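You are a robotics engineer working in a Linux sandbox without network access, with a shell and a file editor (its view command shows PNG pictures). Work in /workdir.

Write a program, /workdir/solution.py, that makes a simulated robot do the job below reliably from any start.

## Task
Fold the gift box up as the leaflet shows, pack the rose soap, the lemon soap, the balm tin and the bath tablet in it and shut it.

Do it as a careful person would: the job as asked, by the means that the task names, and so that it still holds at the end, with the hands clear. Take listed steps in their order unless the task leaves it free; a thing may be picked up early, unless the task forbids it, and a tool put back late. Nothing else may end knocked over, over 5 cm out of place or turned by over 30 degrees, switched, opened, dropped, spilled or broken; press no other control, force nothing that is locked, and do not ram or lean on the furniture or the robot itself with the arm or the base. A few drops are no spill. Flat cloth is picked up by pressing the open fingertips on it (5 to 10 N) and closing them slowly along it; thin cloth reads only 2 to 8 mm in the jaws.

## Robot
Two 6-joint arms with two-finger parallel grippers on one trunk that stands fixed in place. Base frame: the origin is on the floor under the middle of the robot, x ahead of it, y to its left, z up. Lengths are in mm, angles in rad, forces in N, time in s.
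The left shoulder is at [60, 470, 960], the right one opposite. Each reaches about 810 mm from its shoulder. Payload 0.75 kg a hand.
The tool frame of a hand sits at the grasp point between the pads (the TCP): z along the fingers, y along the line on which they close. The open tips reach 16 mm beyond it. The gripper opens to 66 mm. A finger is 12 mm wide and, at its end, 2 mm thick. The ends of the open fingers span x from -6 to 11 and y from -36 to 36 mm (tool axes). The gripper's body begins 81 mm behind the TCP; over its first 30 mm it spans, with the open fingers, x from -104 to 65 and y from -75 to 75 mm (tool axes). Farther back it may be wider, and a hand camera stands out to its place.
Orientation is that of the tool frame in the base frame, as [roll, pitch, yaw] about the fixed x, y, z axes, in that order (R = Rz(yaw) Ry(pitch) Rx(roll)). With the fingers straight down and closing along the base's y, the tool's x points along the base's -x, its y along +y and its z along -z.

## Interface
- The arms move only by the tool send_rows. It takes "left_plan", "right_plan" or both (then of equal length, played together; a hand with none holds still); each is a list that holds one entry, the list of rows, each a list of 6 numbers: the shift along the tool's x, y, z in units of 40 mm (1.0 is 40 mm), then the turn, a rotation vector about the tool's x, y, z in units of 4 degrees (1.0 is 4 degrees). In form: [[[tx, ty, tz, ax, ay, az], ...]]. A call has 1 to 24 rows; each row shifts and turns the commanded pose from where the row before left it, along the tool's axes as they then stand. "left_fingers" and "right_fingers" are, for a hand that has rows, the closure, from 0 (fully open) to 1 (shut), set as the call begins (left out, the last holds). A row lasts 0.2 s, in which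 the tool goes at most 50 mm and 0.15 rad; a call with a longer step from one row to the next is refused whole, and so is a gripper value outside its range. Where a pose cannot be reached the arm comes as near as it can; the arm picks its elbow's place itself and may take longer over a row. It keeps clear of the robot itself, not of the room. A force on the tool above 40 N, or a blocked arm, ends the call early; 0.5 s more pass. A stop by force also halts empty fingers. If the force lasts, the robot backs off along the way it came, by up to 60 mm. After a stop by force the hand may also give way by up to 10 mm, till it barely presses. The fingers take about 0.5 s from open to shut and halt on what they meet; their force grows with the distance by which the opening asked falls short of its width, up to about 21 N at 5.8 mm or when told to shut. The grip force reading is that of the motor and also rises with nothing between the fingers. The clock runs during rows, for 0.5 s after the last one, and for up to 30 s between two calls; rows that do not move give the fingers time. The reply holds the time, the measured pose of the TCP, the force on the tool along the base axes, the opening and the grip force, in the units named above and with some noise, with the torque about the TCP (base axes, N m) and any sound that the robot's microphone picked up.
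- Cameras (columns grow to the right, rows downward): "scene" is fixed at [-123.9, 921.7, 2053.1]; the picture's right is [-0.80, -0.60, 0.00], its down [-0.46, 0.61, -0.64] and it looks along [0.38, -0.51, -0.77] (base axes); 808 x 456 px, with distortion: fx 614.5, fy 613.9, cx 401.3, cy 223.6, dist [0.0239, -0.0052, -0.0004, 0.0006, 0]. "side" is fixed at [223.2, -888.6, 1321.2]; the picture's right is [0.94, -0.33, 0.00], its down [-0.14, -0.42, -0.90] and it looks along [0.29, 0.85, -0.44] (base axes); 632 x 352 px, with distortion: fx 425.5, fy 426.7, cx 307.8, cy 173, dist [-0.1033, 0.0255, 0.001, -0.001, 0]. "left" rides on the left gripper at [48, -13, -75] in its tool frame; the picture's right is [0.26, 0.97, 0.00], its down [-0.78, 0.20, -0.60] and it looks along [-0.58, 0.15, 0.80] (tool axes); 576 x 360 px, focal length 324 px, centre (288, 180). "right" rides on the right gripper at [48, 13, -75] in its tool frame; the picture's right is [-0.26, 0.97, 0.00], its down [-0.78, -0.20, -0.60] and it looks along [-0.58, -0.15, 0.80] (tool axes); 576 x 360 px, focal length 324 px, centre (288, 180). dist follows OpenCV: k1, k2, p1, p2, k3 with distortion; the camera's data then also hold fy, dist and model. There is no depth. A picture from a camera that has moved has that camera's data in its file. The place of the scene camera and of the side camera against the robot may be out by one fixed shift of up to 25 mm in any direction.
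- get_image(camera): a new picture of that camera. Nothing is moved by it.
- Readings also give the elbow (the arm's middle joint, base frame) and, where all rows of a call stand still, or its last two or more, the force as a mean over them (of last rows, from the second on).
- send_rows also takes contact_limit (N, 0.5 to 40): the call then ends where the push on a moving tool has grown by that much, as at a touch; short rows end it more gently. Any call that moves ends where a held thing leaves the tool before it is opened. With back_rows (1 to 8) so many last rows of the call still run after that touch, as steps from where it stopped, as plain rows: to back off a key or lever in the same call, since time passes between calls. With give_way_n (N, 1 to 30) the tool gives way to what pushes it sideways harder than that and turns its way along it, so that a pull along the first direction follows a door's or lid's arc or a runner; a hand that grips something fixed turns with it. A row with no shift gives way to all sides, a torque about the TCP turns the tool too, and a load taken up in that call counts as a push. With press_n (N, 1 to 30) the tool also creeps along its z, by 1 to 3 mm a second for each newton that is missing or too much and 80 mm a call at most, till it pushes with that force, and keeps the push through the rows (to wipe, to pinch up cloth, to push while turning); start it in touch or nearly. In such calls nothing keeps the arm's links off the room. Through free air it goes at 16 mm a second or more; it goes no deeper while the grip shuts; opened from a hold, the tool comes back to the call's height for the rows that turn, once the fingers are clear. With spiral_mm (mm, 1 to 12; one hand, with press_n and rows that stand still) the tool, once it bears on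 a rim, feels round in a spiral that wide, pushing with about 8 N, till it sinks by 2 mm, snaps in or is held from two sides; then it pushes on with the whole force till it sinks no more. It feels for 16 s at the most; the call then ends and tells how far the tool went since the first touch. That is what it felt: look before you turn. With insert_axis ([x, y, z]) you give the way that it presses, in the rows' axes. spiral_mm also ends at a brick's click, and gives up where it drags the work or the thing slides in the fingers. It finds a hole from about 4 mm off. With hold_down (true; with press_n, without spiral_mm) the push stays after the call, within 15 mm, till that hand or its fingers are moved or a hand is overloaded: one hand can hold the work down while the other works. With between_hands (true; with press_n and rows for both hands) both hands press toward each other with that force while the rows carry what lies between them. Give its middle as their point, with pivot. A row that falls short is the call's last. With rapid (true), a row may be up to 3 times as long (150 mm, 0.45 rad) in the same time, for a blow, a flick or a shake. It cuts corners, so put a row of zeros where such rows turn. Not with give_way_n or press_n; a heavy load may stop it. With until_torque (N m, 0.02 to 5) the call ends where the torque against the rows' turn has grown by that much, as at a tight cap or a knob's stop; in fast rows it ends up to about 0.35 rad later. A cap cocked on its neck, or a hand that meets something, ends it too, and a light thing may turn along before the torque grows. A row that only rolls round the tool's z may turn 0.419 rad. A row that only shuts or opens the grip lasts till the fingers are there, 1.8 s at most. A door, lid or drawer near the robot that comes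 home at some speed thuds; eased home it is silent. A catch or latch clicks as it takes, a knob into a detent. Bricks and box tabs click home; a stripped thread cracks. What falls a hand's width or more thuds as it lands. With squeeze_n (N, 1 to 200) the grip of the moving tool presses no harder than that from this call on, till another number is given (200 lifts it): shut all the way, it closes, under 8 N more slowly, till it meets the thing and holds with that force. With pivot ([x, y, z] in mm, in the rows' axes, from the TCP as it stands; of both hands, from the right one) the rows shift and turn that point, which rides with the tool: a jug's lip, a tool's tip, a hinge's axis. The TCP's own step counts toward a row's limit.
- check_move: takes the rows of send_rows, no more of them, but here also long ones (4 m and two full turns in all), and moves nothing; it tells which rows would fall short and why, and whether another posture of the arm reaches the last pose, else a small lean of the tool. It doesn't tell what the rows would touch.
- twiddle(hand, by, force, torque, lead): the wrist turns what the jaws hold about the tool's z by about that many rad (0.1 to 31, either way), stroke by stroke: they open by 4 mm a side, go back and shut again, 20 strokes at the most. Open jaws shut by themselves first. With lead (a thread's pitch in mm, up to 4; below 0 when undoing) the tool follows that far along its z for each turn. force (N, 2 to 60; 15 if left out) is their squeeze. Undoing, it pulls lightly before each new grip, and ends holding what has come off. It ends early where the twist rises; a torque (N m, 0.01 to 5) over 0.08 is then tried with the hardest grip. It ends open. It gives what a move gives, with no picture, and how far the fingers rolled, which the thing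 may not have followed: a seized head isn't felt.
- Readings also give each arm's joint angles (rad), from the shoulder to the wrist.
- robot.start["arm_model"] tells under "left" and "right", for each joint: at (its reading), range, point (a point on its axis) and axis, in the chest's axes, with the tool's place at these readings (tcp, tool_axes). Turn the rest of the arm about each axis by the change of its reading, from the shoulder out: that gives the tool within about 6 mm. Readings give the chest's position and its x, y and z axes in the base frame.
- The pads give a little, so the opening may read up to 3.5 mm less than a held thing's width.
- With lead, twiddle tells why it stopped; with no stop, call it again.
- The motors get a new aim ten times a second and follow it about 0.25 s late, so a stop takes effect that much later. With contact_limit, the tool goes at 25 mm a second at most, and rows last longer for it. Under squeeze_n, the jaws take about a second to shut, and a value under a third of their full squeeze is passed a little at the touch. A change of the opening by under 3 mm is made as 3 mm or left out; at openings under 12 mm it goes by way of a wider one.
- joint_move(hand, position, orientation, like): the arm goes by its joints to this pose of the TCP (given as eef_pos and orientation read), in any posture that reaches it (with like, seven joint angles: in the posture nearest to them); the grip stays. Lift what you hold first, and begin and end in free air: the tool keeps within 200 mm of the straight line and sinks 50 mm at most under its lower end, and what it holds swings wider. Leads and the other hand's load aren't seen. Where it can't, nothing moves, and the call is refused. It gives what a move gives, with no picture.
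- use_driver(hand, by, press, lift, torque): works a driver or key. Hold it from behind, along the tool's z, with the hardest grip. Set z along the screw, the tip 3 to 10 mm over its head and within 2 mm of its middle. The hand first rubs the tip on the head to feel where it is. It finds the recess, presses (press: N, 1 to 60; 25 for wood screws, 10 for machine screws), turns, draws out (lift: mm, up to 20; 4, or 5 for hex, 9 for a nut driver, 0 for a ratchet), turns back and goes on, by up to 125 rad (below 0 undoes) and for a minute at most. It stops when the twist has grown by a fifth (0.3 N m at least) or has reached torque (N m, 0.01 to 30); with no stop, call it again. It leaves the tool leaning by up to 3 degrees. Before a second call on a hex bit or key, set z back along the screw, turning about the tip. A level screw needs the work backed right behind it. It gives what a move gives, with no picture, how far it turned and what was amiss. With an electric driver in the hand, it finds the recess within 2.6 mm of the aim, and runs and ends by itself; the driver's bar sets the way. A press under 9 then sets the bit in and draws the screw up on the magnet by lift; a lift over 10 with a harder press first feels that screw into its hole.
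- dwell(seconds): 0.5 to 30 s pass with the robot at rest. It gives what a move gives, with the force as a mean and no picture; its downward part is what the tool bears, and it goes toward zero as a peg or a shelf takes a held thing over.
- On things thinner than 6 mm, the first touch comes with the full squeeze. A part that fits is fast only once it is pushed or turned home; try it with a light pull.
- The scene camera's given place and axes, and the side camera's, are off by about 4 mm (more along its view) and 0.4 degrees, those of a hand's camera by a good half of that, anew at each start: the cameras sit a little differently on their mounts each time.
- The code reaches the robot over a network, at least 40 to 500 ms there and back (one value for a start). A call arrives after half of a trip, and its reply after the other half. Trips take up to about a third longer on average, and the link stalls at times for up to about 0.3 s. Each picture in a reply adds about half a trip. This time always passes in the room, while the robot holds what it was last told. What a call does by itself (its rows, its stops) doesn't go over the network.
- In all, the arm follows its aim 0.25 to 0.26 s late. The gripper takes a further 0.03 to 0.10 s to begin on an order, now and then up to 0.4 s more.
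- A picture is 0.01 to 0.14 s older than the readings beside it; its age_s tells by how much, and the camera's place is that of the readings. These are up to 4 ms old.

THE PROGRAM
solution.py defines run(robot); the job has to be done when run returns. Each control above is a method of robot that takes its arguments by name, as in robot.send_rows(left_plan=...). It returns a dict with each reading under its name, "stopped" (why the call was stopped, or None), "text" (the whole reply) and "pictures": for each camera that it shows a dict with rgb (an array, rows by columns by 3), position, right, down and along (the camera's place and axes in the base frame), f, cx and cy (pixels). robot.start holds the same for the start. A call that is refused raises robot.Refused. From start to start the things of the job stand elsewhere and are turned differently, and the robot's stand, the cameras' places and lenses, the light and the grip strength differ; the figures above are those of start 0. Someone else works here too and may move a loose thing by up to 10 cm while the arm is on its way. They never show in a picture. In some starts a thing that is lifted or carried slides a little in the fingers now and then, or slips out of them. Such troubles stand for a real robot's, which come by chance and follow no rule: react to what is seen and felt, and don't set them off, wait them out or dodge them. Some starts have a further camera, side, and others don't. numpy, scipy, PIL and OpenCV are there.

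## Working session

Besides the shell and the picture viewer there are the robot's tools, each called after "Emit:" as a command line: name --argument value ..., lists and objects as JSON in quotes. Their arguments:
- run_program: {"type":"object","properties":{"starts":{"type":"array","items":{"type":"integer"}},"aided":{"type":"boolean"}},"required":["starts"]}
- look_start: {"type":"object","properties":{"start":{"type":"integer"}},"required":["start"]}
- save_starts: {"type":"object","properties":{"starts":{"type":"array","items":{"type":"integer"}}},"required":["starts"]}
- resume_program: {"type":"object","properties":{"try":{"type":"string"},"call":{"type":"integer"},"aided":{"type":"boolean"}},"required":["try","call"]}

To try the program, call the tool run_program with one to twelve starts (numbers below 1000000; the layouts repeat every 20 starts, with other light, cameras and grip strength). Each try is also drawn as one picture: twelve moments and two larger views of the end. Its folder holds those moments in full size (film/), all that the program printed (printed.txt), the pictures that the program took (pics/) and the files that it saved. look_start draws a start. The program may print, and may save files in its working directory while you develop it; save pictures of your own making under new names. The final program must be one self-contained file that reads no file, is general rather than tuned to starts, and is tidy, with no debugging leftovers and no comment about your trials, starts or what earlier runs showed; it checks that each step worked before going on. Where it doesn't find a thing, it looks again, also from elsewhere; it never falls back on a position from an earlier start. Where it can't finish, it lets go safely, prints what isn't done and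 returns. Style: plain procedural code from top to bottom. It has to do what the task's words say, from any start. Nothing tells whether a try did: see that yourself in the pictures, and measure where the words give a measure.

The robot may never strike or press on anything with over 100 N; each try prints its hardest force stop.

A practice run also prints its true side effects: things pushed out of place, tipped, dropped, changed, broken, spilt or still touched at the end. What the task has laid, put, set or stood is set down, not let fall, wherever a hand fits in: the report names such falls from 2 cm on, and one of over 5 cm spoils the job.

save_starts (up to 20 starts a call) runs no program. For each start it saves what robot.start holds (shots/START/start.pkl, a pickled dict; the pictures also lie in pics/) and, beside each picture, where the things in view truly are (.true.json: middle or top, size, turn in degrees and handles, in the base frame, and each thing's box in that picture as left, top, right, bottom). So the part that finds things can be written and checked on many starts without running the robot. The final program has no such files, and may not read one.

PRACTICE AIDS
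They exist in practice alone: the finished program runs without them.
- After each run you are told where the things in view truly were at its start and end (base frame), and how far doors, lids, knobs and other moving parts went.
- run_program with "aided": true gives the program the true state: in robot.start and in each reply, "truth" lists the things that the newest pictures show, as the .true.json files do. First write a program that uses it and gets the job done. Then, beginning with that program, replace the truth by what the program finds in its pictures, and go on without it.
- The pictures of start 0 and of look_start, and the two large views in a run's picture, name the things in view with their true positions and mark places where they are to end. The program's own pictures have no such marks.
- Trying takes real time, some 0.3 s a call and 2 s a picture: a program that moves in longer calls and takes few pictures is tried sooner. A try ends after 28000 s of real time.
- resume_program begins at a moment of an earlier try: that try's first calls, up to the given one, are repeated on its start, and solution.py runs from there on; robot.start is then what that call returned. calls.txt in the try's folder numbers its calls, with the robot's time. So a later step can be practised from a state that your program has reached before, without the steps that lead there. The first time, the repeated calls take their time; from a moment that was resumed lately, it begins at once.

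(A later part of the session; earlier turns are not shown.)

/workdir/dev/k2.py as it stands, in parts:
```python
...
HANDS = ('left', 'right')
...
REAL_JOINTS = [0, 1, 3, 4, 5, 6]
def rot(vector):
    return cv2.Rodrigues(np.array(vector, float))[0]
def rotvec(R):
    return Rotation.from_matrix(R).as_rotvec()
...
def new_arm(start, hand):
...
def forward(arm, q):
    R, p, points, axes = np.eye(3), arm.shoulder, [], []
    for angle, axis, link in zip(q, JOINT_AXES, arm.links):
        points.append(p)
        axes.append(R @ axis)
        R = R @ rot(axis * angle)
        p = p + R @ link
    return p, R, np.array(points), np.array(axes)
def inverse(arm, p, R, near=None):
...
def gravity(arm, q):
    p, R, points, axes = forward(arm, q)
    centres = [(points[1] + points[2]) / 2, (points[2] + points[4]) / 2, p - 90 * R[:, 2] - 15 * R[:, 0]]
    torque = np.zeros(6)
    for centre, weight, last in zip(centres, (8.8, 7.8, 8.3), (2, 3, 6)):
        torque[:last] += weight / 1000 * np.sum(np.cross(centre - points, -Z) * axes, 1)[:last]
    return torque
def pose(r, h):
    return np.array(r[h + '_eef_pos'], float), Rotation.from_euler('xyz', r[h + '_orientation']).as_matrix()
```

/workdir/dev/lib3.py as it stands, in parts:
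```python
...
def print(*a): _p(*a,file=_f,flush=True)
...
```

```bash
cd /workdir; cat solution.py | tail -n +60; cat dev/vis.py; cat dev/vfit.py; cat dev/a1.py
```

```text
    return np.array(r[h + '_eef_pos'], float), Rotation.from_euler('xyz', r[h + '_orientation']).as_matrix()
import pickle
def run(robot):
    st=robot.start;A={h:new_arm(st,h) for h in HANDS};LOG=[];S={}
    b=[x for x in st['truth'] if x['name']=='gift box']
    if not b: b=[x for x in robot.get_image(camera='scene')['truth'] if x['name']=='gift box']
    b=b[0];c=np.array(b['centre'],float);c[2]=838;rng=np.random.default_rng(int(c[0]+c[1]*7)%1000)
    r=st
    def rd(r): return {k:v for k,v in r.items() if k not in('pictures','truth','text')}
    LOG.append(('start',rd(st),b))
    def goq(h,q2):
        a=A[h];q1=S[h]['q'];n=int(np.abs(q2-q1).max()/0.06)+2;rows=[];cp,cR=S[h]['cmd']
        p1,p2=forward(a,q1)[0],forward(a,q2)[0];q=q1;tr=[]
        for i in range(1,n+1):
            qi=q1+(q2-q1)*i/n;p,R=forward(a,qi)[:2];qs,m=inverse(a,p1+(p2-p1)*i/n,R,qi)
            if m>0: qi=qs
            p,R=forward(a,qi)[:2];tv=rotvec(cR.T@R);m=int(max(np.linalg.norm(p-cp)/48,np.linalg.norm(tv)/0.145))+1;dp=(p-cp)/m;tr.append(qi)
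            for j in range(m):
                rows.append([float(v) for v in np.r_[cR.T@dp/40,tv/m/np.radians(4)]]);cp,cR=cp+dp,cR@rot(tv/m)
        for i in range(0,len(rows),24):
            r=robot.send_rows(**{h+'_plan':[rows[i:i+24]]})
            if r['stopped'] or 'out of reach' in r['text']:
                LOG.append(('bad',h,r['text']));S[h]=dict(cmd=pose(r,h),q=inverse(a,*pose(r,h))[0]);return None
        S[h]=dict(cmd=(cp,cR),q=q2);LOG.append(('move',h,q1,np.array(tr),rd(r)));return r
    for h in HANDS:
        r=robot.joint_move(hand=h,position=st[h+'_eef_pos'],orientation=st[h+'_orientation'],like=st[h+'_joint angles']);LOG.append(('jm',h,rd(r)))
        S[h]=dict(cmd=pose(st,h),q=inverse(A[h],*pose(st,h))[0])
    park={h:inverse(A[h],np.array([300,s*480,1100.]),aim(0,0))[0] for h,s in zip(HANDS,(1,-1))}
    for h in HANDS: goq(h,park[h])
    for h,s in zip(HANDS,(1,-1)):
        for k in range(12):
            for t in range(100000):
                R=aim(-s*rng.uniform(20,100),rng.uniform(0,45),0)@np.eye(3);R=R@turn(Z,rng.choice([0,90,-90,180])+rng.uniform(-20,20))
                p=c+[rng.uniform(-140,40),rng.uniform(-300,200),rng.uniform(90,190)]
                q,m=inverse(A[h],p,R);al=R@[-.58,.15*s,.8];e=p+R@[48,0,-75]
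                if m<0.08 or al[2]>-0.55 or abs(q[4])<0.35 or q[4]<0: continue
                hit=e+al*(838-e[2])/al[2]-c
                if abs(hit[0])<70 and -230<hit[1]<100 and (p-R[:,2]*100-R[:,0]*104)[0]<c[0]+130: break
            up=np.array([0,0,1060-p[2]]).clip(0);qu,m=inverse(A[h],p+up+[-20,0,0],R,q)
            if m>0 and goq(h,qu) is None: continue
            r=goq(h,q)
            if r is None: continue
            r=robot.dwell(seconds=0.5);LOG.append(('dwell',h,rd(r)))
            LOG.append(('pic',h,robot.get_image(camera=h)['pictures'][h],rd(r)))
            d=rng.normal(size=3);q3,m=inverse(A[h],p+12*d/np.linalg.norm(d),R@rot(rng.normal(size=3)*.03),q)
            if m>0: goq(h,q3)
            if inverse(A[h],p+up+[-20,0,0],R,q)[1]>0: goq(h,qu)
        goq(h,park[h])
    pickle.dump(LOG,open('log.pkl','wb'))
import numpy as np, cv2
from scipy.spatial.transform import Rotation as Rot

TABLE = 838.0
HALF = 1.5


def mirrored(points):
    return points + [(-x, y) for x, y in reversed(points)]


def blank_panels():
    """Each panel of the flat blank: name -> (parent, point on its crease, crease axis, outline)."""
    panels = {
        'base': (None, None, None, mirrored([(76.5, -81.5), (76.5, 81.5)])),
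        'front': ('base', (0, 81.5), (1, 0), mirrored([(76.5, 81.5), (76.5, 124.6)])),
        'top': ('front', (0, 124.6), (1, 0), mirrored([(73.5, 124.6), (73.5, 131.2)])),
        'inner': ('top', (0, 131.2), (1, 0), mirrored([(73.5, 131.2), (70.5, 171.5), (60, 171.5), (58, 174.3),
                                                      (27, 174.3), (25, 171.5)])),
        'back': ('base', (0, -81.5), (-1, 0), mirrored([(76.5, -124.7), (76.5, -81.5)])),
        'lid': ('back', (0, -124.7), (-1, 0), mirrored([(72, -278), (72, -124.7)])),
        'flap': ('lid', (0, -278), (-1, 0), mirrored([(55, -312), (66, -278)])),
    }
    for tag, s in (('far', 1), ('near', -1)):
        def side(points):
            return [(s * x, y) for x, y in points][::s]
        panels[tag] = ('base', (s * 76.5, 0), (0, -s), side([(76.5, -78.3), (119.5, -78.3), (119.5, 78.3), (76.5, 78.3)]))
        panels[tag + '_fore'] = (tag, (0, 78.3), (1, 0), side([(79.5, 78.3), (118, 78.3), (118, 115), (106.5, 133.5), (79.5, 133.5)]))
        panels[tag + '_aft'] = (tag, (0, -78.3), (-1, 0), side([(79.5, -129), (106.5, -129), (118, -110), (118, -78.3), (79.5, -78.3)]))
        panels[tag + '_wing'] = ('lid', (s * 72, 0), (0, -s), side([(72, -271), (106.5, -258), (106.5, -170), (99, -154), (90.5, -141),
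                                                                  (82, -134), (72, -131)]))
    return panels


PANELS = blank_panels()
NAMES = list(PANELS)
SLOTS = [[(s * 24, 72.5), (s * 24, 77.5), (s * 61, 77.5), (s * 61, 72.5)][::s] for s in (1, -1)]


def label_map():
    labels = np.full((2200, 1200), -1, np.int16)
    for i, poly in [(i, PANELS[n][3]) for i, n in enumerate(NAMES)] + [(-1, s) for s in SLOTS]:
        cv2.fillPoly(labels, [np.round((np.array(poly) + (150, 340)) * 64).astype(np.int32)], i, shift=4)
    return labels


LABELS = label_map()


def label_at(x, y):
    return LABELS[np.clip(np.round((y + 340) * 4), 0, 2199).astype(int), np.clip(np.round((x + 150) * 4), 0, 1199).astype(int)]


def cut_edges():
    """Samples along the cut edges: panel index, flat point, outward normal."""
    out = []
    for i, poly in [(i, PANELS[n][3]) for i, n in enumerate(NAMES)] + [(0, s) for s in SLOTS]:
        for a, b in zip(np.array(poly, float), np.roll(np.array(poly, float), -1, 0)):
            length = np.linalg.norm(b - a)
            n = np.array([b[1] - a[1], a[0] - b[0]]) / length
            count = int(round((length - 2) / 3))
            for k in range(count):
                p = a + (b - a) * (1 + (length - 2) * (k + 0.5) / count) / length
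                if label_at(*(p + n)) < 0:
                    out.append([i, *p, *n])
    out = np.array(out)
    return out[:, 0].astype(int), np.c_[out[:, 1:3], 0 * out[:, 0]], np.c_[out[:, 3:5], 0 * out[:, 0]]


EDGE_PANEL, EDGE_POINT, EDGE_NORMAL = cut_edges()


def rot(v):
    return cv2.Rodrigues(np.array(v, float))[0]


def frames(R, t, angles):
    """Rotation and shift that take each panel from the flat blank to its place."""
    out = {'base': (R, t)}
    for name, (parent, point, axis, _) in PANELS.items():
        if parent:
            Rp, tp = out[parent]
            Q = rot(np.radians(angles.get(name, 0)) * np.array([*axis, 0]))
            c = np.array([*point, 0])
            out[name] = (Rp @ Q, tp + Rp @ (c - Q @ c))
    return np.array([out[n][0] for n in NAMES]), np.array([out[n][1] for n in NAMES])


def project(cam, P):
    d = P - cam['position']
    z = np.maximum(d @ cam['along'], 1)
    x, y = d @ cam['right'] / z, d @ cam['down'] / z
    if 'dist' in cam:
        k1, k2, p1, p2, k3 = cam['dist']
        r = np.minimum(x * x + y * y, 1.5)
        s = 1 + k1 * r + k2 * r * r + k3 * r ** 3
        x, y = x * s + 2 * p1 * x * y + p2 * (r + 2 * x * x), y * s + p1 * (r + 2 * y * y) + 2 * p2 * x * y
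    return np.stack([cam['f'] * x + cam['cx'] - 0.5, cam.get('fy', cam['f']) * y + cam['cy'] - 0.5], -1)


def first_hit(Rs, ts, eye, P):
    """Where the rays from eye through P first meet card, as a share of the way to P (inf if nowhere)."""
    best = np.full(len(P), np.inf)
    for i in range(len(NAMES)):
        o, d = (eye - ts[i]) @ Rs[i], (P - eye) @ Rs[i]
        k = (np.sign(o[2]) * HALF - o[2]) / np.where(np.abs(d[:, 2]) < 1e-9, 1e-9, d[:, 2])
        hit = (k > 0) & (label_at(o[0] + k * d[:, 0], o[1] + k * d[:, 1]) == i)
        best = np.where(hit, np.minimum(best, k), best)
    return best


def teal_maps(rgb):
    """How much teal each pixel holds, and its brightness."""
    f = cv2.GaussianBlur(rgb.astype(np.float32), (0, 0), 0.7)
    r, g, b = f[..., 0], f[..., 1], f[..., 2]
    return (g + b) / 2 - r - 1.5 * np.maximum(np.abs(g - b) - 0.15 * g, 0), g


def sample(image, uv):
    return cv2.remap(image, uv[..., 0].astype(np.float32), uv[..., 1].astype(np.float32), cv2.INTER_LINEAR, borderMode=cv2.BORDER_REPLICATE)


def seen_edges(cam, Rs, ts):
    """The outline samples that should show in a picture: panel, flat point, pixel, outward pixel normal, and whether a cut edge lies beyond."""
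    R, t, eye = Rs[EDGE_PANEL], ts[EDGE_PANEL], cam['position']
    mid = np.einsum('nij,nj->ni', R, EDGE_POINT) + t
    out = np.einsum('nij,nj->ni', R, EDGE_NORMAL)
    view = eye - mid
    far = np.linalg.norm(view, axis=1)
    facing = np.einsum('ni,ni->n', view, R[:, :, 2]) / far
    flat = EDGE_POINT + np.outer(np.sign(facing), [0, 0, HALF])
    P = np.einsum('nij,nj->ni', R, flat) + t
    uv = project(cam, P)
    along = project(cam, P + np.cross(R[:, :, 2], out)) - uv
    normal = along[:, ::-1] * (1, -1) / (np.linalg.norm(along, axis=1)[:, None] + 1e-9)
    gain = np.einsum('ni,ni->n', project(cam, P + out) - uv, normal)
    normal *= np.sign(gain)[:, None]
    step = np.clip(2.0 / (np.abs(gain) + 1e-6), 0, 8)[:, None]
    band = np.einsum('ni,ni->n', view, out) / far * 2 * HALF * cam['f'] / far
    h, w = cam['rgb'].shape[:2]
    ok = (np.abs(facing) > 0.12) & (uv > 5).all(1) & (uv < (w - 6, h - 6)).all(1) & ((P - eye) @ cam['along'] > 30)
    ok &= first_hit(Rs, ts, eye, P - step * out) > 1 - 1.5 / far
    behind = first_hit(Rs, ts, eye, P + step * out)
    ok &= (behind > 1 - 1.5 / far) & (np.isinf(behind) | (band > 1.5))
    return EDGE_PANEL[ok], flat[ok], uv[ok], normal[ok], band[ok] > 1.5


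def edge_profiles(maps, uv, normal, cut, reach):
    """For each sample and each offset along its normal, how strongly teal ends there."""
    offsets = np.arange(-reach - 4, reach + 4.01, 0.5)
    at = uv[:, None] + offsets[None, :, None] * normal[:, None]
    teal, light = sample(maps[0], at), sample(maps[1], at)
    n = len(offsets) - 16
    inside, outside = (teal[:, 2:2 + n] + teal[:, 5:5 + n]) / 2, teal[:, 11:11 + n]
    level = (light[:, 2:2 + n] + light[:, 5:5 + n]) / 2 + 8
    drop = (teal[:, 6:6 + n] - teal[:, 10:10 + n]) / level
    good = (inside / level > 0.2) & (outside < 0.55 * inside) & (level > 32)
    good &= cut[:, None] | (light[:, 14:14 + n] > 0.5 * level)
    return offsets[8:8 + n], np.where(good, np.clip(drop, 0, None), 0)


def match_edges(maps, uv, normal, cut, reach):
    offsets, score = edge_profiles(maps, uv, normal, cut, reach)
    k = np.argmax(score * (1 - 0.5 * (offsets / (reach + 1)) ** 2), 1)
    rows = np.arange(len(k))
    near = np.clip(k[:, None] + np.arange(-2, 3), 0, len(offsets) - 1)
    weight = score[rows[:, None], near] ** 2 + 1e-9
    return (weight * offsets[near]).sum(1) / weight.sum(1), score[rows, k] > 0.07
import sys;sys.path.insert(0,'/workdir/dev')
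from vis import *
def fit_cam(cam,tcp,R0,t0,ang,free=(),reaches=(50,35,25,16,10,6,4,3,3)):
    """box fixed; solve the hand's error (shift, turn about tcp) and free angles"""
    maps=teal_maps(cam['rgb']);x=np.zeros(6+len(free));sig=np.array([8,8,8,.07,.07,.07]+[20]*len(free))
    def st(x):
        Q=rot(x[3:6]);c=dict(cam,position=tcp+x[:3]+Q@(cam['position']-tcp),right=Q@cam['right'],down=Q@cam['down'],along=Q@cam['along'])
        a=dict(ang);a.update({n:ang.get(n,0)+v for n,v in zip(free,x[6:])})
        return c,frames(R0,t0,a)
    for reach in reaches:
        c,(Rs,ts)=st(x);pi,fl,uv,nr,cut=seen_edges(c,Rs,ts)
        if len(pi)<10:return None
        off,ok=match_edges(maps,uv,nr,cut,reach);n=len(pi)
        if ok.sum()<10:return None
        pi,fl,tg,nr=pi[ok],fl[ok],(uv+off[:,None]*nr)[ok],nr[ok]
        def res(x):
            c,(Rs,ts)=st(x);return np.einsum('ni,ni->n',project(c,np.einsum('nij,nj->ni',Rs[pi],fl)+ts[pi])-tg,nr)
        for it in range(4):
            r=res(x);J=np.array([(res(x+1e-3*sig*e)-r)/1e-3 for e in np.eye(len(x))]).T
            s=max(0.7,reach/5);w=1/(1+(r/s)**2)/(s*s)/4
            H=J.T@(w[:,None]*J)+np.eye(len(x));x=x-sig*np.linalg.solve(H,J.T@(w*r)+x/sig)
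    return x,sig*np.sqrt(np.diag(np.linalg.inv(H))),(np.abs(r)<1.5).sum(),n,np.sqrt(np.mean(r[np.abs(r)<2]**2)),st(x),(pi,fl,tg,r,nr)
def draw(cam,Rs,ts,tg=None,sc=2):
    im=cv2.resize(cam['rgb'][...,::-1],None,fx=sc,fy=sc,interpolation=cv2.INTER_CUBIC)
    for u in seen_edges(cam,Rs,ts)[2]: cv2.circle(im,tuple(int(v) for v in np.round((u+.5)*sc-.5)),1,(0,0,255),-1)
    return im
import sys,pickle,glob;sys.path.insert(0,'/workdir/dev');from k2 import *
np.set_printoptions(precision=1,suppress=True,linewidth=200)
for d in sorted(glob.glob('runs/075*')):
    L=pickle.load(open(d+'/log.pkl','rb'));st=L[0][1];print(d,sum(x[0]=='pic' for x in L),sum(x[0]=='move' for x in L),sum(x[0]=='bad' for x in L))
    k=0
    for x in L:
        if x[0]=='jm': print('  jm',x[1],np.array(x[2][x[1]+'_eef_pos'])-st[x[1]+'_eef_pos'],(np.array(x[2][x[1]+'_joint angles'])-st[x[1]+'_joint angles'])*1e3)
        if x[0]=='bad' and k<2:
            k+=1;print('  bad',x[1],[l[:330] for l in x[2].split('\n') if not l.startswith(('left','right','time','chest','truth')) or l.startswith(x[1]+'_eef') or 'reach' in l])
```

```bash
cd /workdir; tail -n 25 runs/050_start5/solution.py | cut -c1-260; ls runs/075_start5 | head -20; cat shots/5/pics/*scene.true.json | head -c 3000
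```

```text
    fw,ph=G['ang']['fw'],G['ang']['wt']+G['ang']['iw']
    def Q(fw,phi,t,F,off=1.5):
        p,n=chain(fw,phi,r,off);return FQ(*p,t,n*F*[phi<=90,1])
    p,R,_=Q(fw,ph,30,0,16)
    go(h,p+[0,0,30],R,finger=-1,w=50,say=False);go(h,p,R,finger=-1)
    move({h:([Q(fw,ph,30,0),Q(60,ph+8,30,2),Q(75,ph+16,30,3),Q(87,ph+28,30,3)],-1)},step=8)
    move({h:([Q(89,75,28,5),Q(90,92,20,6)],-1)},step=5,w={h:43})
    look('side');checkpoint('fb')
    for phi,t in ((110,8),(125,0),(145,0),(165,0),(180,0)):
        p=chain(90,phi,r)[0]
        move({h:([Q(90,phi,t,5)],-1)},w={h:(83-p[0])/np.cos(np.radians(t))},step=4,ang=0.07)
    look('side');checkpoint('fc')
    move({h:([FQ(78,14,0)],0)},w={h:2},step=4,still=2)
    move({h:([FQ(78,14,0)],0)},w={h:30},step=4,still=1)
    go(h,*FQ(78,80,0));look(h);sync();angles()
def run(robot):
    init(robot);look('scene');sync();h='left';r=31
    for phi,t in ((110,8),(125,0),(140,0),(155,0),(168,0),(180,0)):
        p=chain(90,phi,r)[0]
        move({h:([FQ(*p,t,(0,-12))],-1)},w={h:(84-p[0])/np.cos(np.radians(t))},step=4,ang=0.07)
    move({h:([FQ(78,13,0,(0,-10))],0)},w={h:0},step=4,still=2)
    checkpoint('fc');angles()
    move({h:([FQ(78,13,0,(0,-22))],0)},step=4,still=2);angles()
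    move({h:([FQ(78,16,0)],0)},w={h:30},step=4,still=1)
    go(h,*FQ(78,80,0));look(h);sync();angles();checkpoint('front');look('side')
calls.txt
film
film.png
log.pkl
pics
printed.txt
solution.py
{"time_s": 0.0, "things": [{"name": "gift box", "centre": [410.0, -100.0, 839.0], "size": [153.0, 163.0, 3.0], "yaw": 180.0, "tilt": 0, "foot_top_z": [838.0, 841.0], "box": [386, 228, 492, 298]}, {"name": "rose soap", "centre": [441.0, 216.0, 847.0], "size": [52.0, 36.0, 18.0], "yaw": -105.0, "tilt": 0, "foot_top_z": [838.0, 856.0], "box": [398, 162, 414, 179]}, {"name": "gift box inside", "top": [410.0, -102.0, 841.0], "size": [126.0, 126.0], "yaw": 180.0}, {"name": "lemon soap", "centre": [341.0, 139.0, 847.0], "size": [52.0, 36.0, 18.0], "yaw": -80.0, "tilt": 0, "foot_top_z": [838.0, 856.0], "box": [360, 183, 383, 204]}, {"name": "balm tin", "centre": [426.0, 142.0, 847.0], "size": [41.0, 41.0, 18.0], "yaw": -7.0, "tilt": 0, "foot_top_z": [838.0, 856.0], "box": [400, 179, 418, 196]}, {"name": "bath tablet", "centre": [355.0, 224.0, 847.0], "size": [42.0, 42.0, 18.0], "yaw": -4.0, "tilt": 0, "foot_top_z": [838.0, 856.0], "box": [362, 166, 378, 181]}, {"name": "gift box right front ear", "centre": [312.0, 5.0, 839.0], "handles": [[316.0, 26.0, 839.0]], "moves": "turns", "axis": [1.0, 0.0, 0.0], "pivot": [311.0, -22.0, 839.0], "now": -0.0, "shut_open": [90.0, 0.0], "box": [363, 224, 385, 244]}, {"name": "gift box right side", "centre": [312.0, -100.0, 839.0], "moves": "turns", "axis": [0.0, 1.0, 0.0], "pivot": [333.0, -100.0, 839.0], "now": 0.0, "shut_open": [90.0, 0.0], "box": [365, 241, 409, 302]}, {"name": "gift box front wall", "centre": [410.0, 3.0, 839.0], "moves": "turns", "axis": [1.0, 0.0, 0.0], "pivot": [410.0, -19.0, 839.0], "now": -0.0, "shut_open": [90.0, 0.0], "box":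 [380, 215, 459, 240]}, {"name": "gift box wall top", "centre": [410.0, 28.0, 839.0], "moves": "turns", "axis": [1.0, 0.0, 0.0], "pivot": [410.0, 24.0, 839.0], "now": 0.0, "shut_open": [90.0, 0.0], "box": [382, 214, 450, 227]}, {"name": "gift box inner wall", "centre": [410.0, 52.0, 839.0], "handles": [[410.0, 65.0, 839.0]], "moves": "turns", "axis": [1.0, 0.0, 0.0], "pivot": [410.0, 31.0, 839.0], "now": 0.0, "shut_open": [90.0, 0.0], "box": [378, 203, 449, 224]}, {"name": "gift box right back ear", "centre": [312.0, -203.0, 839.0], "handles": [[316.0, -221.0, 839.0]], "moves": "turns", "axis": [-1.0, 0.0, 0.0], "pivot": [311.0, -179.0, 839.0], "now": 0.0, "shut_open": [90.0, 0.0], "box": [386, 296, 416, 322]}, {"name": "UV steriliser start button", "centre": [543.0, 300.0, 868.0], "handles": [[542.0, 300.0, 868.0]], "moves": "slides", "axis": [1.0, 0.0, 0.0], "now": -0.0, "shut_open": [0.0, 2.0], "box": [434, 137, 437, 145]}, {"name": "gift box back wall", "centre": [410.0, -204.0, 839.0], "moves": "turns", "axis": [-1.0, 0.0, 0.0], "pivot": [410.0, -182.0, 839.0], "now": -0.0, "shut_open": [90.0, 0.0], "box": [409, 281, 502, 317]}, {"name": "gift box left front ear", "centre": [508.0, 5.0, 839.0], "handles": [[499.0, 26.0, 839.0]], "moves": "turns", "axis": [1.0, 0.0, 0.0], "pivot": [509.0, -22.0, 839.0], "now": -0.0, "shut_open": [90.0, 0.0], "box": [451, 210, 478, 22
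```

View /workdir/start0/pics/000_side.png

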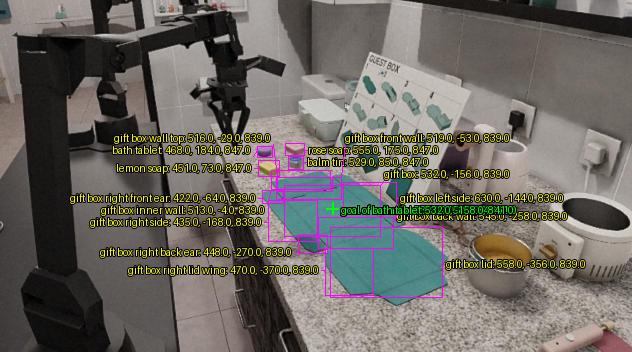

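```bash
cd /workdir; cat > dev/a2.py <<'E'
import sys,pickle,glob;sys.path.insert(0,'/workdir/dev');from k2 import *
np.set_printoptions(precision=1,suppress=True,linewidth=200)
K=np.array([56,245,160,48,80,32.])
D={}
for d in sorted(glob.glob('runs/075*')):
    L=pickle.load(open(d+'/log.pkl','rb'));st=L[0][1]
    for h in HANDS:
        a=new_arm(st,h);dd=np.zeros(6);rows=[]
        for x in L:
            if x[0]=='move' and x[1]==h:
                q=x[2]
                for qi in x[3]: dd=np.clip(dd+(qi-q)/0.006,-1,1);q=qi
                r=x[4];qm=inverse(a,*pose(r,h),q)[0]
                p,R,P,A=forward(a,qm);J=np.c_[np.cross(A,p-P)/1e3,A]
                tau=J@np.r_[r[h+'_wrist_force'],r[h+'_torque']]
                rows.append(np.r_[qm-q,dd,gravity(a,q),tau,q,np.abs(np.array(r[h+'_joint angles'])[REAL_JOINTS])-np.abs(qm)])
        M=np.array(rows);D[d,h]=M;print(d,h,len(M),'jointread diff',M[:,30:].std(0)*1e3)
        for j in range(6):
            y=M[:,j]*1e3;dj=M[:,6+j];g=M[:,12+j]
            A=np.c_[np.ones(len(y)),g,-dj,-dj*np.abs(g)]
            c=np.linalg.solve(A.T@A+np.diag([0,.05,0,.05]),A.T@y);res=y-A@c
            k=np.polyfit(M[:,18+j],y,1)
            print('  j',j,'g',np.round([g.min(),g.max()],1),'c',c,'rms %.1f'%res.std(),' 1/slope %.0f off %.1f rms %.1f'%(1e3/k[0],k[1],(y-np.polyval(k,M[:,18+j])).std()))
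pickle.dump(D,open('dev/lagdata.pkl','wb'))
E
python3 dev/a2.py
```

```text
runs/075_start0 left 48 jointread diff [0.7 1.5 3.  1.4 2.3 1.5]
  j 0 g [0. 0.] c [-1.1  0.   5.1  0. ] rms 2.5  1/slope 144 off -0.6 rms 5.1
  j 1 g [2.6 9.8] c [7.5 1.1 4.7 0.9] rms 6.5  1/slope -248 off 15.9 rms 13.0
  j 2 g [3.7 4.3] c [ 87.6 -16.2 -28.2   9.1] rms 11.1  1/slope 149 off 21.0 rms 11.6
  j 3 g [-0.4  0.2] c [0.3 4.5 1.6 3.5] rms 3.2  1/slope -1042 off -0.4 rms 4.0
  j 4 g [0.1 0.6] c [-13.1  28.8   0.1   6.2] rms 6.6  1/slope -383 off -1.1 rms 7.5
  j 5 g [-0.1  0.1] c [ -3.4 -21.2   5.7  -1. ] rms 4.3  1/slope 8 off -3.7 rms 4.9
runs/075_start0 right 50 jointread diff [0.7 1.  1.4 1.  1.3 1.3]
  j 0 g [0. 0.] c [-0.6  0.   6.   0. ] rms 1.8  1/slope 89 off -0.9 rms 4.9
  j 1 g [2.6 8.4] c [6.6 1.9 3.5 1.2] rms 3.2  1/slope 169 off 17.2 rms 9.8
  j 2 g [3.4 4. ] c [22.5 -3.4 -7.   4.3] rms 5.6  1/slope 127 off 9.8 rms 6.6
  j 3 g [-0.3  0.6] c [-1.1  8.   1.9  5.5] rms 2.7  1/slope 217 off -0.6 rms 4.4
  j 4 g [-0.1  0.4] c [-0.4  9.1  2.6  1.1] rms 4.1  1/slope -520 off 1.2 rms 5.2
  j 5 g [-0.1  0. ] c [-0.3 -2.8  4.2  7.6] rms 2.3  1/slope 12 off -0.6 rms 3.9
runs/075_start36 left 48 jointread diff [0.7 1.1 2.  1.2 1.9 1.4]
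  j 0 g [0. 0.] c [1.3 0.  4.9 0. ] rms 1.6  1/slope 175 off 1.1 rms 4.7
  j 1 g [2.6 9.3] c [-5.5  3.4  4.1  1.2] rms 4.0  1/slope 205 off 19.0 rms 12.9
  j 2 g [3.8 4.2] c [ -9.7   4.7 -14.3   5.7] rms 7.1  1/slope 134 off 8.7 rms 7.2
  j 3 g [-0.4  0.2] c [ 0.4 15.2  2.4  2.9] rms 2.9  1/slope -205 off -0.9 rms 5.6
  j 4 g [0.1 0.6] c [1.8 4.5 1.3 2.2] rms 5.4  1/slope -440 off 3.8 rms 5.6
  j 5 g [-0.1  0.1] c [1.4 8.8 5.7 5. ] rms 2.9  1/slope 9 off 2.1 rms 4.9
runs/075_start36 right 50 jointread diff [0.7 0.8 1.2 1.  1.3 1.6]
  j 0 g [0. 0.] c [-0.6  0.   4.7  0. ] rms 1.8  1/slope 218 off -0.5 rms 4.8
  j 1 g [2.6 8.1] c [ 4.   1.8 12.3 -0.5] rms 3.4  1/slope 158 off 14.6 rms 8.2
  j 2 g [3.6 4.1] c [-14.7   8.1  63.3 -13.7] rms 4.9  1/slope 109 off 15.7 rms 7.0
  j 3 g [-0.2  0.5] c [1.1 8.7 1.6 3.7] rms 2.5  1/slope -78 off 2.1 rms 3.5
  j 4 g [0.1 0.4] c [-4.7  6.8  3.   2.8] rms 4.6  1/slope -294 off -3.1 rms 5.5
  j 5 g [-0.1  0.1] c [-1.2 -8.8  4.4  1.3] rms 3.7  1/slope 10 off -1.8 rms 4.8
runs/075_start4 left 36 jointread diff [ 0.6  5.2 10.8  1.2  5.7  1.6]
  j 0 g [0. 0.] c [-0.6  0.   4.3  0. ] rms 1.7  1/slope 376 off 1.0 rms 4.1
  j 1 g [2.6 9.7] c [-4.2  3.4  3.   1.2] rms 8.4  1/slope -121 off 22.5 rms 14.9
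  j 2 g [3.7 4.2] c [ 74.2 -16.1 -34.9  10.9] rms 15.8  1/slope 143 off 10.7 rms 16.1
  j 3 g [-0.2  0.5] c [ 1.2 -2.5  3.4  4. ] rms 2.6  1/slope -377 off 0.7 rms 4.5
  j 4 g [0.1 0.6] c [-4.5 14.7  3.6  5.8] rms 8.3  1/slope -530 off 0.9 rms 10.3
  j 5 g [-0.1  0.1] c [  0.3 -16.1   6.3   7.1] rms 3.3  1/slope 7 off -0.0 rms 4.1
runs/075_start4 right 50 jointread diff [0.9 0.9 0.8 0.9 1.  1.1]
  j 0 g [0. 0.] c [-2.7  0.   4.6  0. ] rms 2.8  1/slope 132 off -3.3 rms 5.1
  j 1 g [0.1 7.5] c [-1.5  2.3  3.3  1.2] rms 3.0  1/slope 158 off 5.9 rms 8.4
  j 2 g [3.4 3.9] c [23.9 -3.6 14.7 -1.1] rms 2.8  1/slope 96 off 9.5 rms 4.0
  j 3 g [-0.2  0.3] c [2.1 4.1 1.9 5.2] rms 2.4  1/slope -148 off 2.7 rms 3.4
  j 4 g [-0.1  0.3] c [ 3.1 -6.1  3.3 -2.9] rms 3.3  1/slope -486 off 2.7 rms 4.4
  j 5 g [-0.  0.] c [-1.5  5.3  6.8 -0.4] rms 3.7  1/slope 8 off -1.7 rms 4.2
runs/075_start5 left 48 jointread diff [0.7 1.5 2.6 1.1 1.9 1.4]
  j 0 g [0. 0.] c [-0.   0.   5.4  0. ] rms 2.7  1/slope 261 off 0.1 rms 5.7
  j 1 g [2.6 9.2] c [-33.8   7.8  35.3  -3. ] rms 7.7  1/slope 1561 off 24.4 rms 13.9
  j 2 g [3.6 4.3] c [-155.2   38.9 -115.3   30.8] rms 13.0  1/slope 200 off -2.8 rms 15.8
  j 3 g [-0.3  0.2] c [-1.2  7.   2.8  3.3] rms 3.2  1/slope -122 off -2.6 rms 4.5
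  j 4 g [0.1 0.6] c [11.4 -8.6 -1.2  6.5] rms 8.6  1/slope 3383 off 8.7 rms 8.8
  j 5 g [-0.1  0.1] c [2.3 1.3 6.1 7.5] rms 4.1  1/slope 8 off 2.6 rms 5.2
runs/075_start5 right 50 jointread diff [1.1 0.9 1.4 1.4 1.4 2.1]
  j 0 g [0. 0.] c [1.3 0.  5.8 0. ] rms 1.7  1/slope 91 off 1.4 rms 5.2
  j 1 g [2.6 8.4] c [1.9 2.5 4.4 1. ] rms 3.0  1/slope 177 off 14.6 rms 9.6
  j 2 g [3.5 4.1] c [-10.9   5.5  21.8  -3.4] rms 4.9  1/slope 108 off 9.5 rms 6.4
  j 3 g [-0.3  0.1] c [1.1 6.6 1.  8.5] rms 2.5  1/slope 1047 off 0.9 rms 3.3
  j 4 g [0.  0.5] c [0.1 1.5 3.3 0.4] rms 4.2  1/slope -357 off 0.8 rms 5.1
  j 5 g [-0.1  0.1] c [  0.4 -12.6   5.1 -18.1] rms 3.6  1/slope 10 off 0.6 rms 4.2
```

```bash
cd /workdir; cat > /tmp/t.py <<'E'
import sys,pickle,glob;sys.path.insert(0,'/workdir/dev');from k2 import *
np.set_printoptions(precision=1,suppress=True,linewidth=200)
D=pickle.load(open('dev/lagdata.pkl','rb'))
for d in sorted(glob.glob('runs/075*'))[:2]:
    L=pickle.load(open(d+'/log.pkl','rb'));st=L[0][1]
    for h in HANDS:
        a=new_arm(st,h);print(np.round(a.shoulder,2),np.round(a.links,2).tolist())
M=D['runs/075_start5','left']
for m in M[:30]: print('q',np.degrees(m[24:30]).round().astype(int),'e',(m[:6]*1e3).round().astype(int),'d',m[6:12].round().astype(int),'g',m[13:17],'tau',m[18:24],(m[30:]*1e3).round().astype(int))
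E
python3 /tmp/t.py
```

```text
[ 60.  470.  960.1] [[0.0, 0.0, 0.0], [59.56, -0.01, 299.99], [0.03, -0.01, 199.99], [-0.03, 0.03, 100.03], [0.07, -0.01, 104.74], [-0.05, 0.07, 95.04]]
[  60.  -470.   960.1] [[0.0, 0.0, 0.0], [59.63, 0.02, 300.01], [-0.0, -0.02, 199.94], [0.05, 0.03, 99.94], [-0.06, 0.04, 104.72], [-0.05, -0.06, 95.02]]
[ 59.9 469.9 959.9] [[0.0, 0.0, 0.0], [59.52, -0.04, 300.04], [0.0, 0.02, 200.05], [0.1, 0.01, 100.03], [0.02, 0.02, 104.72], [-0.01, 0.03, 94.92]]
[  59.9 -470.1  959.9] [[0.0, 0.0, 0.0], [59.58, -0.02, 300.04], [0.03, -0.01, 199.93], [-0.03, 0.03, 100.01], [0.02, -0.02, 104.73], [-0.06, 0.09, 95.03]]
q [ -2 -22 104   0  98  -2] e [ 3 15 15  1 -2  9] d [-1 -1 -1  0  1 -1] g [ 2.6  3.8 -0.   0.1] tau [-0.   0.3  0.4  0.1 -0.   0.1] [-1 -1  0 -1 -1  1]
q [ 46  14  74  12  77 -56] e [-2  3 27 -7 -4 11] d [ 1  1 -1  1  0 -1] g [ 6.6  4.  -0.3  0.3] tau [0.6 0.4 1.5 0.1 1.1 0. ] [ 1  1 -1 -2  1  0]
q [ 44  18  82  13  66 -60] e [ 5  5  3 -5  5 10] d [-1  1  1  1 -1 -1] g [ 7.   3.9 -0.3  0.3] tau [-0.2 -0.3 -0.4 -0.  -0.1  0.1] [ 0  2 -3 -2  3 -1]
q [ 44  18  83  15  66 -62] e [ 1  7  6 -4 -4  3] d [-1  1  1  1 -1 -1] g [ 6.9  3.9 -0.3  0.2] tau [ 0.1 -0.4 -0.2  0.  -0.   0. ] [ 1  2 -2 -2 -1 -1]
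q [ 46  14  74  12  77 -56] e [ -8  29  19   5   1 -10] d [ 1 -1 -1 -1  1  1] g [ 6.6  4.  -0.3  0.3] tau [-0.3  0.4  0.4 -0.2  0.  -0.1] [ 1  1  1 -1 -2 -2]
q [ 59  20  68  -5  62 -70] e [-3 10 15  1  9  8] d [ 1  1 -1 -1 -1 -1] g [ 7.4  4.2 -0.   0.5] tau [-0.2  0.9  1.4  0.   0.8  0. ] [ 1 -1  1  0 -1  1]
q [ 57  24  78  -5  48 -71] e [ 8 11 -3 -8  8 12] d [-1  1  1  0 -1 -1] g [ 7.7  4.1 -0.1  0.5] tau [ 0.1 -1.  -0.9 -0.  -0.3  0. ] [ 0  1 -2  0  1  1]
q [ 57  21  83  -3  44 -70] e [ 4 38 -8  0 13 -4] d [-1 -1  1  1 -1  1] g [ 7.4  4.1 -0.1  0.5] tau [ 0.2 -0.2 -1.4  0.  -0.9  0. ] [ 1 -1  0  1  0  0]
q [ 59  20  68  -5  62 -70] e [-8 28 21  6 -2  0] d [ 1  0 -1 -1  1  1] g [ 7.4  4.2 -0.   0.5] tau [-0.8  0.9  0.9 -0.2  0.4  0.1] [ 1  1 -1 -2  1  3]
q [ 66  20  70   0  52 106] e [-7 24  3  0  1 -8] d [ 1  1  1  1 -1  1] g [7.4 4.2 0.1 0.5] tau [-0.3 -0.4 -1.1 -0.1 -0.7 -0. ] [ 0  1 -3  0  1 -2]
q [ 64  24  81   3  37 102] e [ 5  8  2 -5  3  6] d [-1  1  1  1 -1 -1] g [7.7 4.1 0.1 0.5] tau [-0.3 -0.1  0.1 -0.   0.1  0. ] [ 0  1 -3  2  1 -3]
q [ 66  23  82  -4  36 109] e [ -7  34  -1  11   5 -14] d [ 1 -1  1 -1 -1  1] g [7.6 4.1 0.1 0.5] tau [-0.3  0.1 -1.  -0.1 -0.7 -0. ] [ 1  0  0  0 -1 -1]
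q [ 66  20  70   0  52 106] e [-4 33 20 -9 -3 15] d [ 1 -1 -1  1  1 -1] g [7.4 4.2 0.1 0.5] tau [0.2 1.5 1.2 0.1 0.3 0. ] [-1  0  0 -1 -1 -4]
q [62 28 60 22 54 62] e [  6  12  10 -11   7  16] d [-1  1 -1  1  1 -1] g [ 8.3  4.3 -0.2  0.6] tau [-0.2  0.7  1.3 -0.2  0.8  0. ] [ 0  0  1  0 -2 -2]
q [60 31 65 26 48 55] e [  2  15 -12 -13  16  13] d [-1  1  1  1 -1 -1] g [ 8.5  4.2 -0.2  0.5] tau [ 0.2 -0.6 -0.6  0.1 -0.2  0. ] [ 0 -1  1  1 -3  0]
q [60 34 59 24 52 59] e [-1 11 16 -4  3 -5] d [-1  1 -1 -1  1  1] g [ 8.7  4.2 -0.2  0.5] tau [-0.3  0.3  1.4 -0.3  1.1 -0.1] [ 0  2 -1  1 -1 -2]
q [62 28 60 22 54 62] e [-4 41 -2 -4  4  0] d [ 1 -1  1 -1  1  1] g [ 8.3  4.3 -0.2  0.6] tau [-0.4  0.  -0.9 -0.1 -0.9 -0. ] [-1  0  0  0  0  0]
q [ 48  17  72  -2  62 -97] e [ 4 34 -2 -1  7  7] d [-1 -1  1 -1  1 -1] g [ 7.1  4.1 -0.1  0.4] tau [-0.1 -0.  -1.3 -0.  -1.   0.1] [ 2  1 -2  0  0  0]
q [ 46  20  74  -1  57 -99] e [ 5  9 -1 -5  7  8] d [-1  1  1  1 -1 -1] g [ 7.3  4.1 -0.1  0.4] tau [ 0.1 -0.7 -0.7  0.  -0.2  0. ] [1 1 0 1 0 0]
q [ 46  22  73   2  57 -99] e [ 5 11 14 -5  9  3] d [-1  1 -1  1 -1 -1] g [ 7.5  4.1 -0.1  0.4] tau [-0.1  0.5  1.5 -0.1  1.  -0. ] [ 1  2 -1 -1 -1  0]
q [ 48  17  72  -2  62 -97] e [-7 33 14  2  4 -3] d [ 1 -1 -1 -1  1  1] g [ 7.1  4.1 -0.1  0.4] tau [-0.2  0.9  0.8 -0.1  0.3 -0. ] [-1  2  0  0 -1  0]
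q [ 61  20  63   1  92 -30] e [-7 13 10 -2  2 -8] d [ 1  1 -1  1  1  1] g [ 7.   3.8 -0.1  0.2] tau [-0.5  0.5  1.4 -0.3  0.9 -0. ] [ 0  4 -3 -2  2  2]
q [ 59  22  73   1  80 -33] e [ 3 10 -5 -1  9  5] d [-1  1  1  1 -1 -1] g [ 7.2  3.8 -0.1  0.2] tau [ 0.  -0.5 -0.6 -0.  -0.2  0. ] [ 0  1 -1 -2  0 -1]
q [ 59  18  78   0  78 -31] e [-1 31  0  2  1 -5] d [ 0 -1  1 -1 -1  1] g [ 6.9  3.8 -0.1  0.2] tau [-0.3  0.1 -1.3 -0.1 -1.  -0. ] [1 1 0 0 0 1]
q [ 61  20  63   1  92 -30] e [-3  9 18 -7 -5 -1] d [ 1  1 -1  1  1  1] g [ 7.   3.8 -0.1  0.2] tau [-0.   0.2  1.4 -0.1  1.  -0. ] [ 1  2 -2 -1  2  0]
q [65 39 35  9 80 77] e [-7 19  3 -1 13 -6] d [ 1  1 -1  1 -1  1] g [ 8.8  3.9 -0.   0.4] tau [ 0.4  1.4  2.   0.   1.7 -0. ] [ 0  2 -3 -1  2 -1]
q [63 39 43 11 72 74] e [  2  22 -15  -2  16   6] d [-1  1  1  1 -1 -1] g [ 8.9  4.1 -0.   0.4] tau [-0.2 -0.6 -0.8 -0.  -0.5  0. ] [-1  1  0  1 -1 -1]
q [64 47 27  9 84 79] e [ -8  31 -20   1  20   1] d [ 1  1 -1 -1  1  1] g [ 9.2  3.9 -0.   0.4] tau [ 0.   1.6  1.8 -0.1  1.5 -0. ] [ 0  4 -9  1  4  0]
q [65 39 35  9 80 77] e [-7 42 -5 -1  5  6] d [ 1 -1  1  0 -1 -1] g [ 8.8  3.9 -0.   0.4] tau [-0.1 -0.6 -1.7  0.1 -1.8  0. ] [ 0  2 -4 -1  2  0]
q [ 61  41  28  -8 102 -62] e [  5  43 -47   2  36   3] d [-1  1 -1 -1  1 -1] g [8.6 3.6 0.  0.2] tau [-0.   0.5  1.4  0.1  1.7  0.1] [ 0 -1  1 -1 -2  1]
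```

```bash
cd /workdir; cat > dev/a2.py <<'E'
import sys,pickle,glob;sys.path.insert(0,'/workdir/dev');from k2 import *
from scipy.optimize import least_squares
np.set_printoptions(precision=1,suppress=True,linewidth=200)
for d in sorted(glob.glob('runs/075*')):
    L=pickle.load(open(d+'/log.pkl','rb'));st=L[0][1]
    for h in HANDS:
        a=new_arm(st,h);dd=np.zeros(6);rows=[];p0,R0=pose(st,h)
        jm=[pose(x[2],h) for x in L if x[0]=='jm']
        for x in L:
            if x[0]=='move' and x[1]==h:
                q=x[2]
                for qi in x[3]: dd=np.clip(dd+(qi-q)/0.006,-1,1);q=qi
                r=x[4];qm=inverse(a,*pose(r,h),q)[0]
                rows.append((q,qm,dd,gravity(a,q),forward(a,q)[:2]))
        dd=np.array([r[2] for r in rows]);g=np.array([r[3] for r in rows]);qm=np.array([r[1] for r in rows])
        def res(x,out=False):
            Q=rot(x[3:]/1e3);qc=np.array([inverse(a,p0+x[:3]+Q@(r[4][0]-p0),Q@r[4][1],r[0])[0] for r in rows]);y=(qm-qc)*1e3;o=[];C=[]
            for j in range(6):
                A=np.c_[g[:,j],-dd[:,j],-dd[:,j]*np.abs(g[:,j])]
                c=np.linalg.solve(A.T@A+np.diag([.05,1 if j==2 else 0,.05]),A.T@y[:,j]);o.append(y[:,j]-A@c);C.append(c)
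            return (np.array(C),np.array(o).std(1)) if out else np.ravel(o)
        s=least_squares(res,np.zeros(6),diff_step=None,x_scale=1,loss='soft_l1',f_scale=4)
        C,sd=res(s.x,True)
        print(d,h,'fit',s.x,'jm',[np.r_[p-p0,rotvec(R@R0.T)*1e3] for p,R in jm]);print('    ',np.round(C,1).tolist(),sd)
E
python3 dev/a2.py
```

```text
runs/075_start0 left fit [ 1.9  1.9  2.7  0.6 -3.  -3.7] jm [array([ 0.3,  0.2, -1.6, -3. ,  5. ,  0.1]), array([ 0.2,  0.1, -2.8, -5. ,  7. ,  0.1])]
     [[0.0, 5.2, 0.0], [3.0, 5.6, 0.8], [3.7, -2.0, 2.6], [2.2, 1.8, 2.8], [-2.1, 6.2, -7.7], [-13.2, 5.8, -3.8]] [1.9 5.8 8.4 3.4 6.4 3.9]
runs/075_start0 right fit [-0.5  0.1 -0.9 -1.3  4.2  0.1] jm [array([ 0.2,  0.2,  0. ,  0. , -2. , -0. ]), array([ 0.4,  0.8, -2.8, -5. ,  3. ,  0.1])]
     [[0.0, 5.9, 0.0], [2.7, 5.6, 0.9], [2.0, -1.0, 2.7], [3.5, 2.2, 4.9], [4.4, 2.7, 1.4], [-1.7, 4.2, 6.1]] [1.7 3.2 5.4 2.8 4.1 2.3]
runs/075_start36 left fit [-0.2 -0.5  0.5 -0.8 -0.8 -1.4] jm [array([-0.4,  0. , -3. ,  2. ,  6. , -0. ]), array([-0.5,  0. , -3.4,  3. ,  7. , -0.1])]
     [[0.0, 4.9, 0.0], [2.8, 0.4, 1.6], [2.6, -0.0, 2.3], [14.4, 2.6, 2.4], [7.9, 0.1, 5.1], [10.5, 5.9, 2.7]] [1.5 4.  7.1 2.9 5.4 2.9]
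runs/075_start36 right fit [-0.2 -0.1 -1.4 -0.4 -1.7  0. ] jm [array([ 0.1,  0.1,  0. ,  2. ,  0. , -0. ]), array([ 0.5,  0.1, -3.5, -5. ,  5. ,  0.1])]
     [[0.0, 4.7, 0.0], [2.6, 14.9, -0.9], [2.8, 2.0, 2.1], [10.6, 1.7, 3.7], [10.2, 2.4, 4.7], [12.0, 4.6, -1.3]] [1.8 3.4 4.9 2.4 4.5 3.5]
runs/075_start4 left fit [ 0.5 -1.2 -0.6 -4.9 -0.4  0.4] jm [array([ 0. , -0.1, -4.3,  8. ,  4. ,  0.9]), array([ 0. ,  0. , -4.6,  8. ,  4. ,  0.9])]
     [[0.0, 4.2, 0.0], [2.4, 1.5, 1.5], [4.2, -0.3, 2.7], [-1.3, 3.2, 4.9], [6.1, -0.2, 15.1], [-14.2, 6.5, 8.8]] [ 1.8  7.2 13.3  2.8  7.1  3.2]
runs/075_start4 right fit [-1.3  0.4  1.2 -1.2 -1.6  2.4] jm [array([-0.2,  0.1,  0. ,  1. ,  2. , -0. ]), array([ 0.1,  0.2, -1.9, -4. ,  5. ,  0.1])]
     [[0.0, 4.8, 0.0], [2.6, 3.3, 1.2], [3.3, 0.5, 2.8], [6.9, 1.9, 5.0], [-10.6, 3.3, -2.3], [7.1, 6.8, -0.2]] [2.8 3.  2.7 2.3 3.2 3.8]
runs/075_start5 left fit [ 0.9 -1.2  1.6 -1.  -2.1  1.4] jm [array([-0.1,  0.3, -2. ,  5. ,  5. , -0.1]), array([-0.2,  0.3, -2.3,  5. ,  5. , -0.1])]
     [[0.0, 5.2, 0.0], [2.6, 8.6, 0.5], [4.3, -1.5, 2.9], [3.2, 2.9, 2.8], [-3.3, 2.5, 1.6], [-6.3, 5.7, 11.4]] [ 2.4  6.7 10.   3.   6.8  3.9]
runs/075_start5 right fit [ 1.1  0.1 -0.2  0.4 -2.2 -0.4] jm [array([ 0.4, -0.1,  0. , -2. , -1. ,  0. ]), array([  0.4,   0.2,  -4.8, -10. ,   3.9,  -0.9])]
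     [[0.0, 5.8, 0.0], [2.5, 4.8, 1.0], [3.1, 1.8, 1.9], [9.3, 1.2, 7.3], [10.0, 3.6, -0.9], [-4.1, 5.2, -17.3]] [1.5 2.9 4.7 2.5 4.1 3.3]
```

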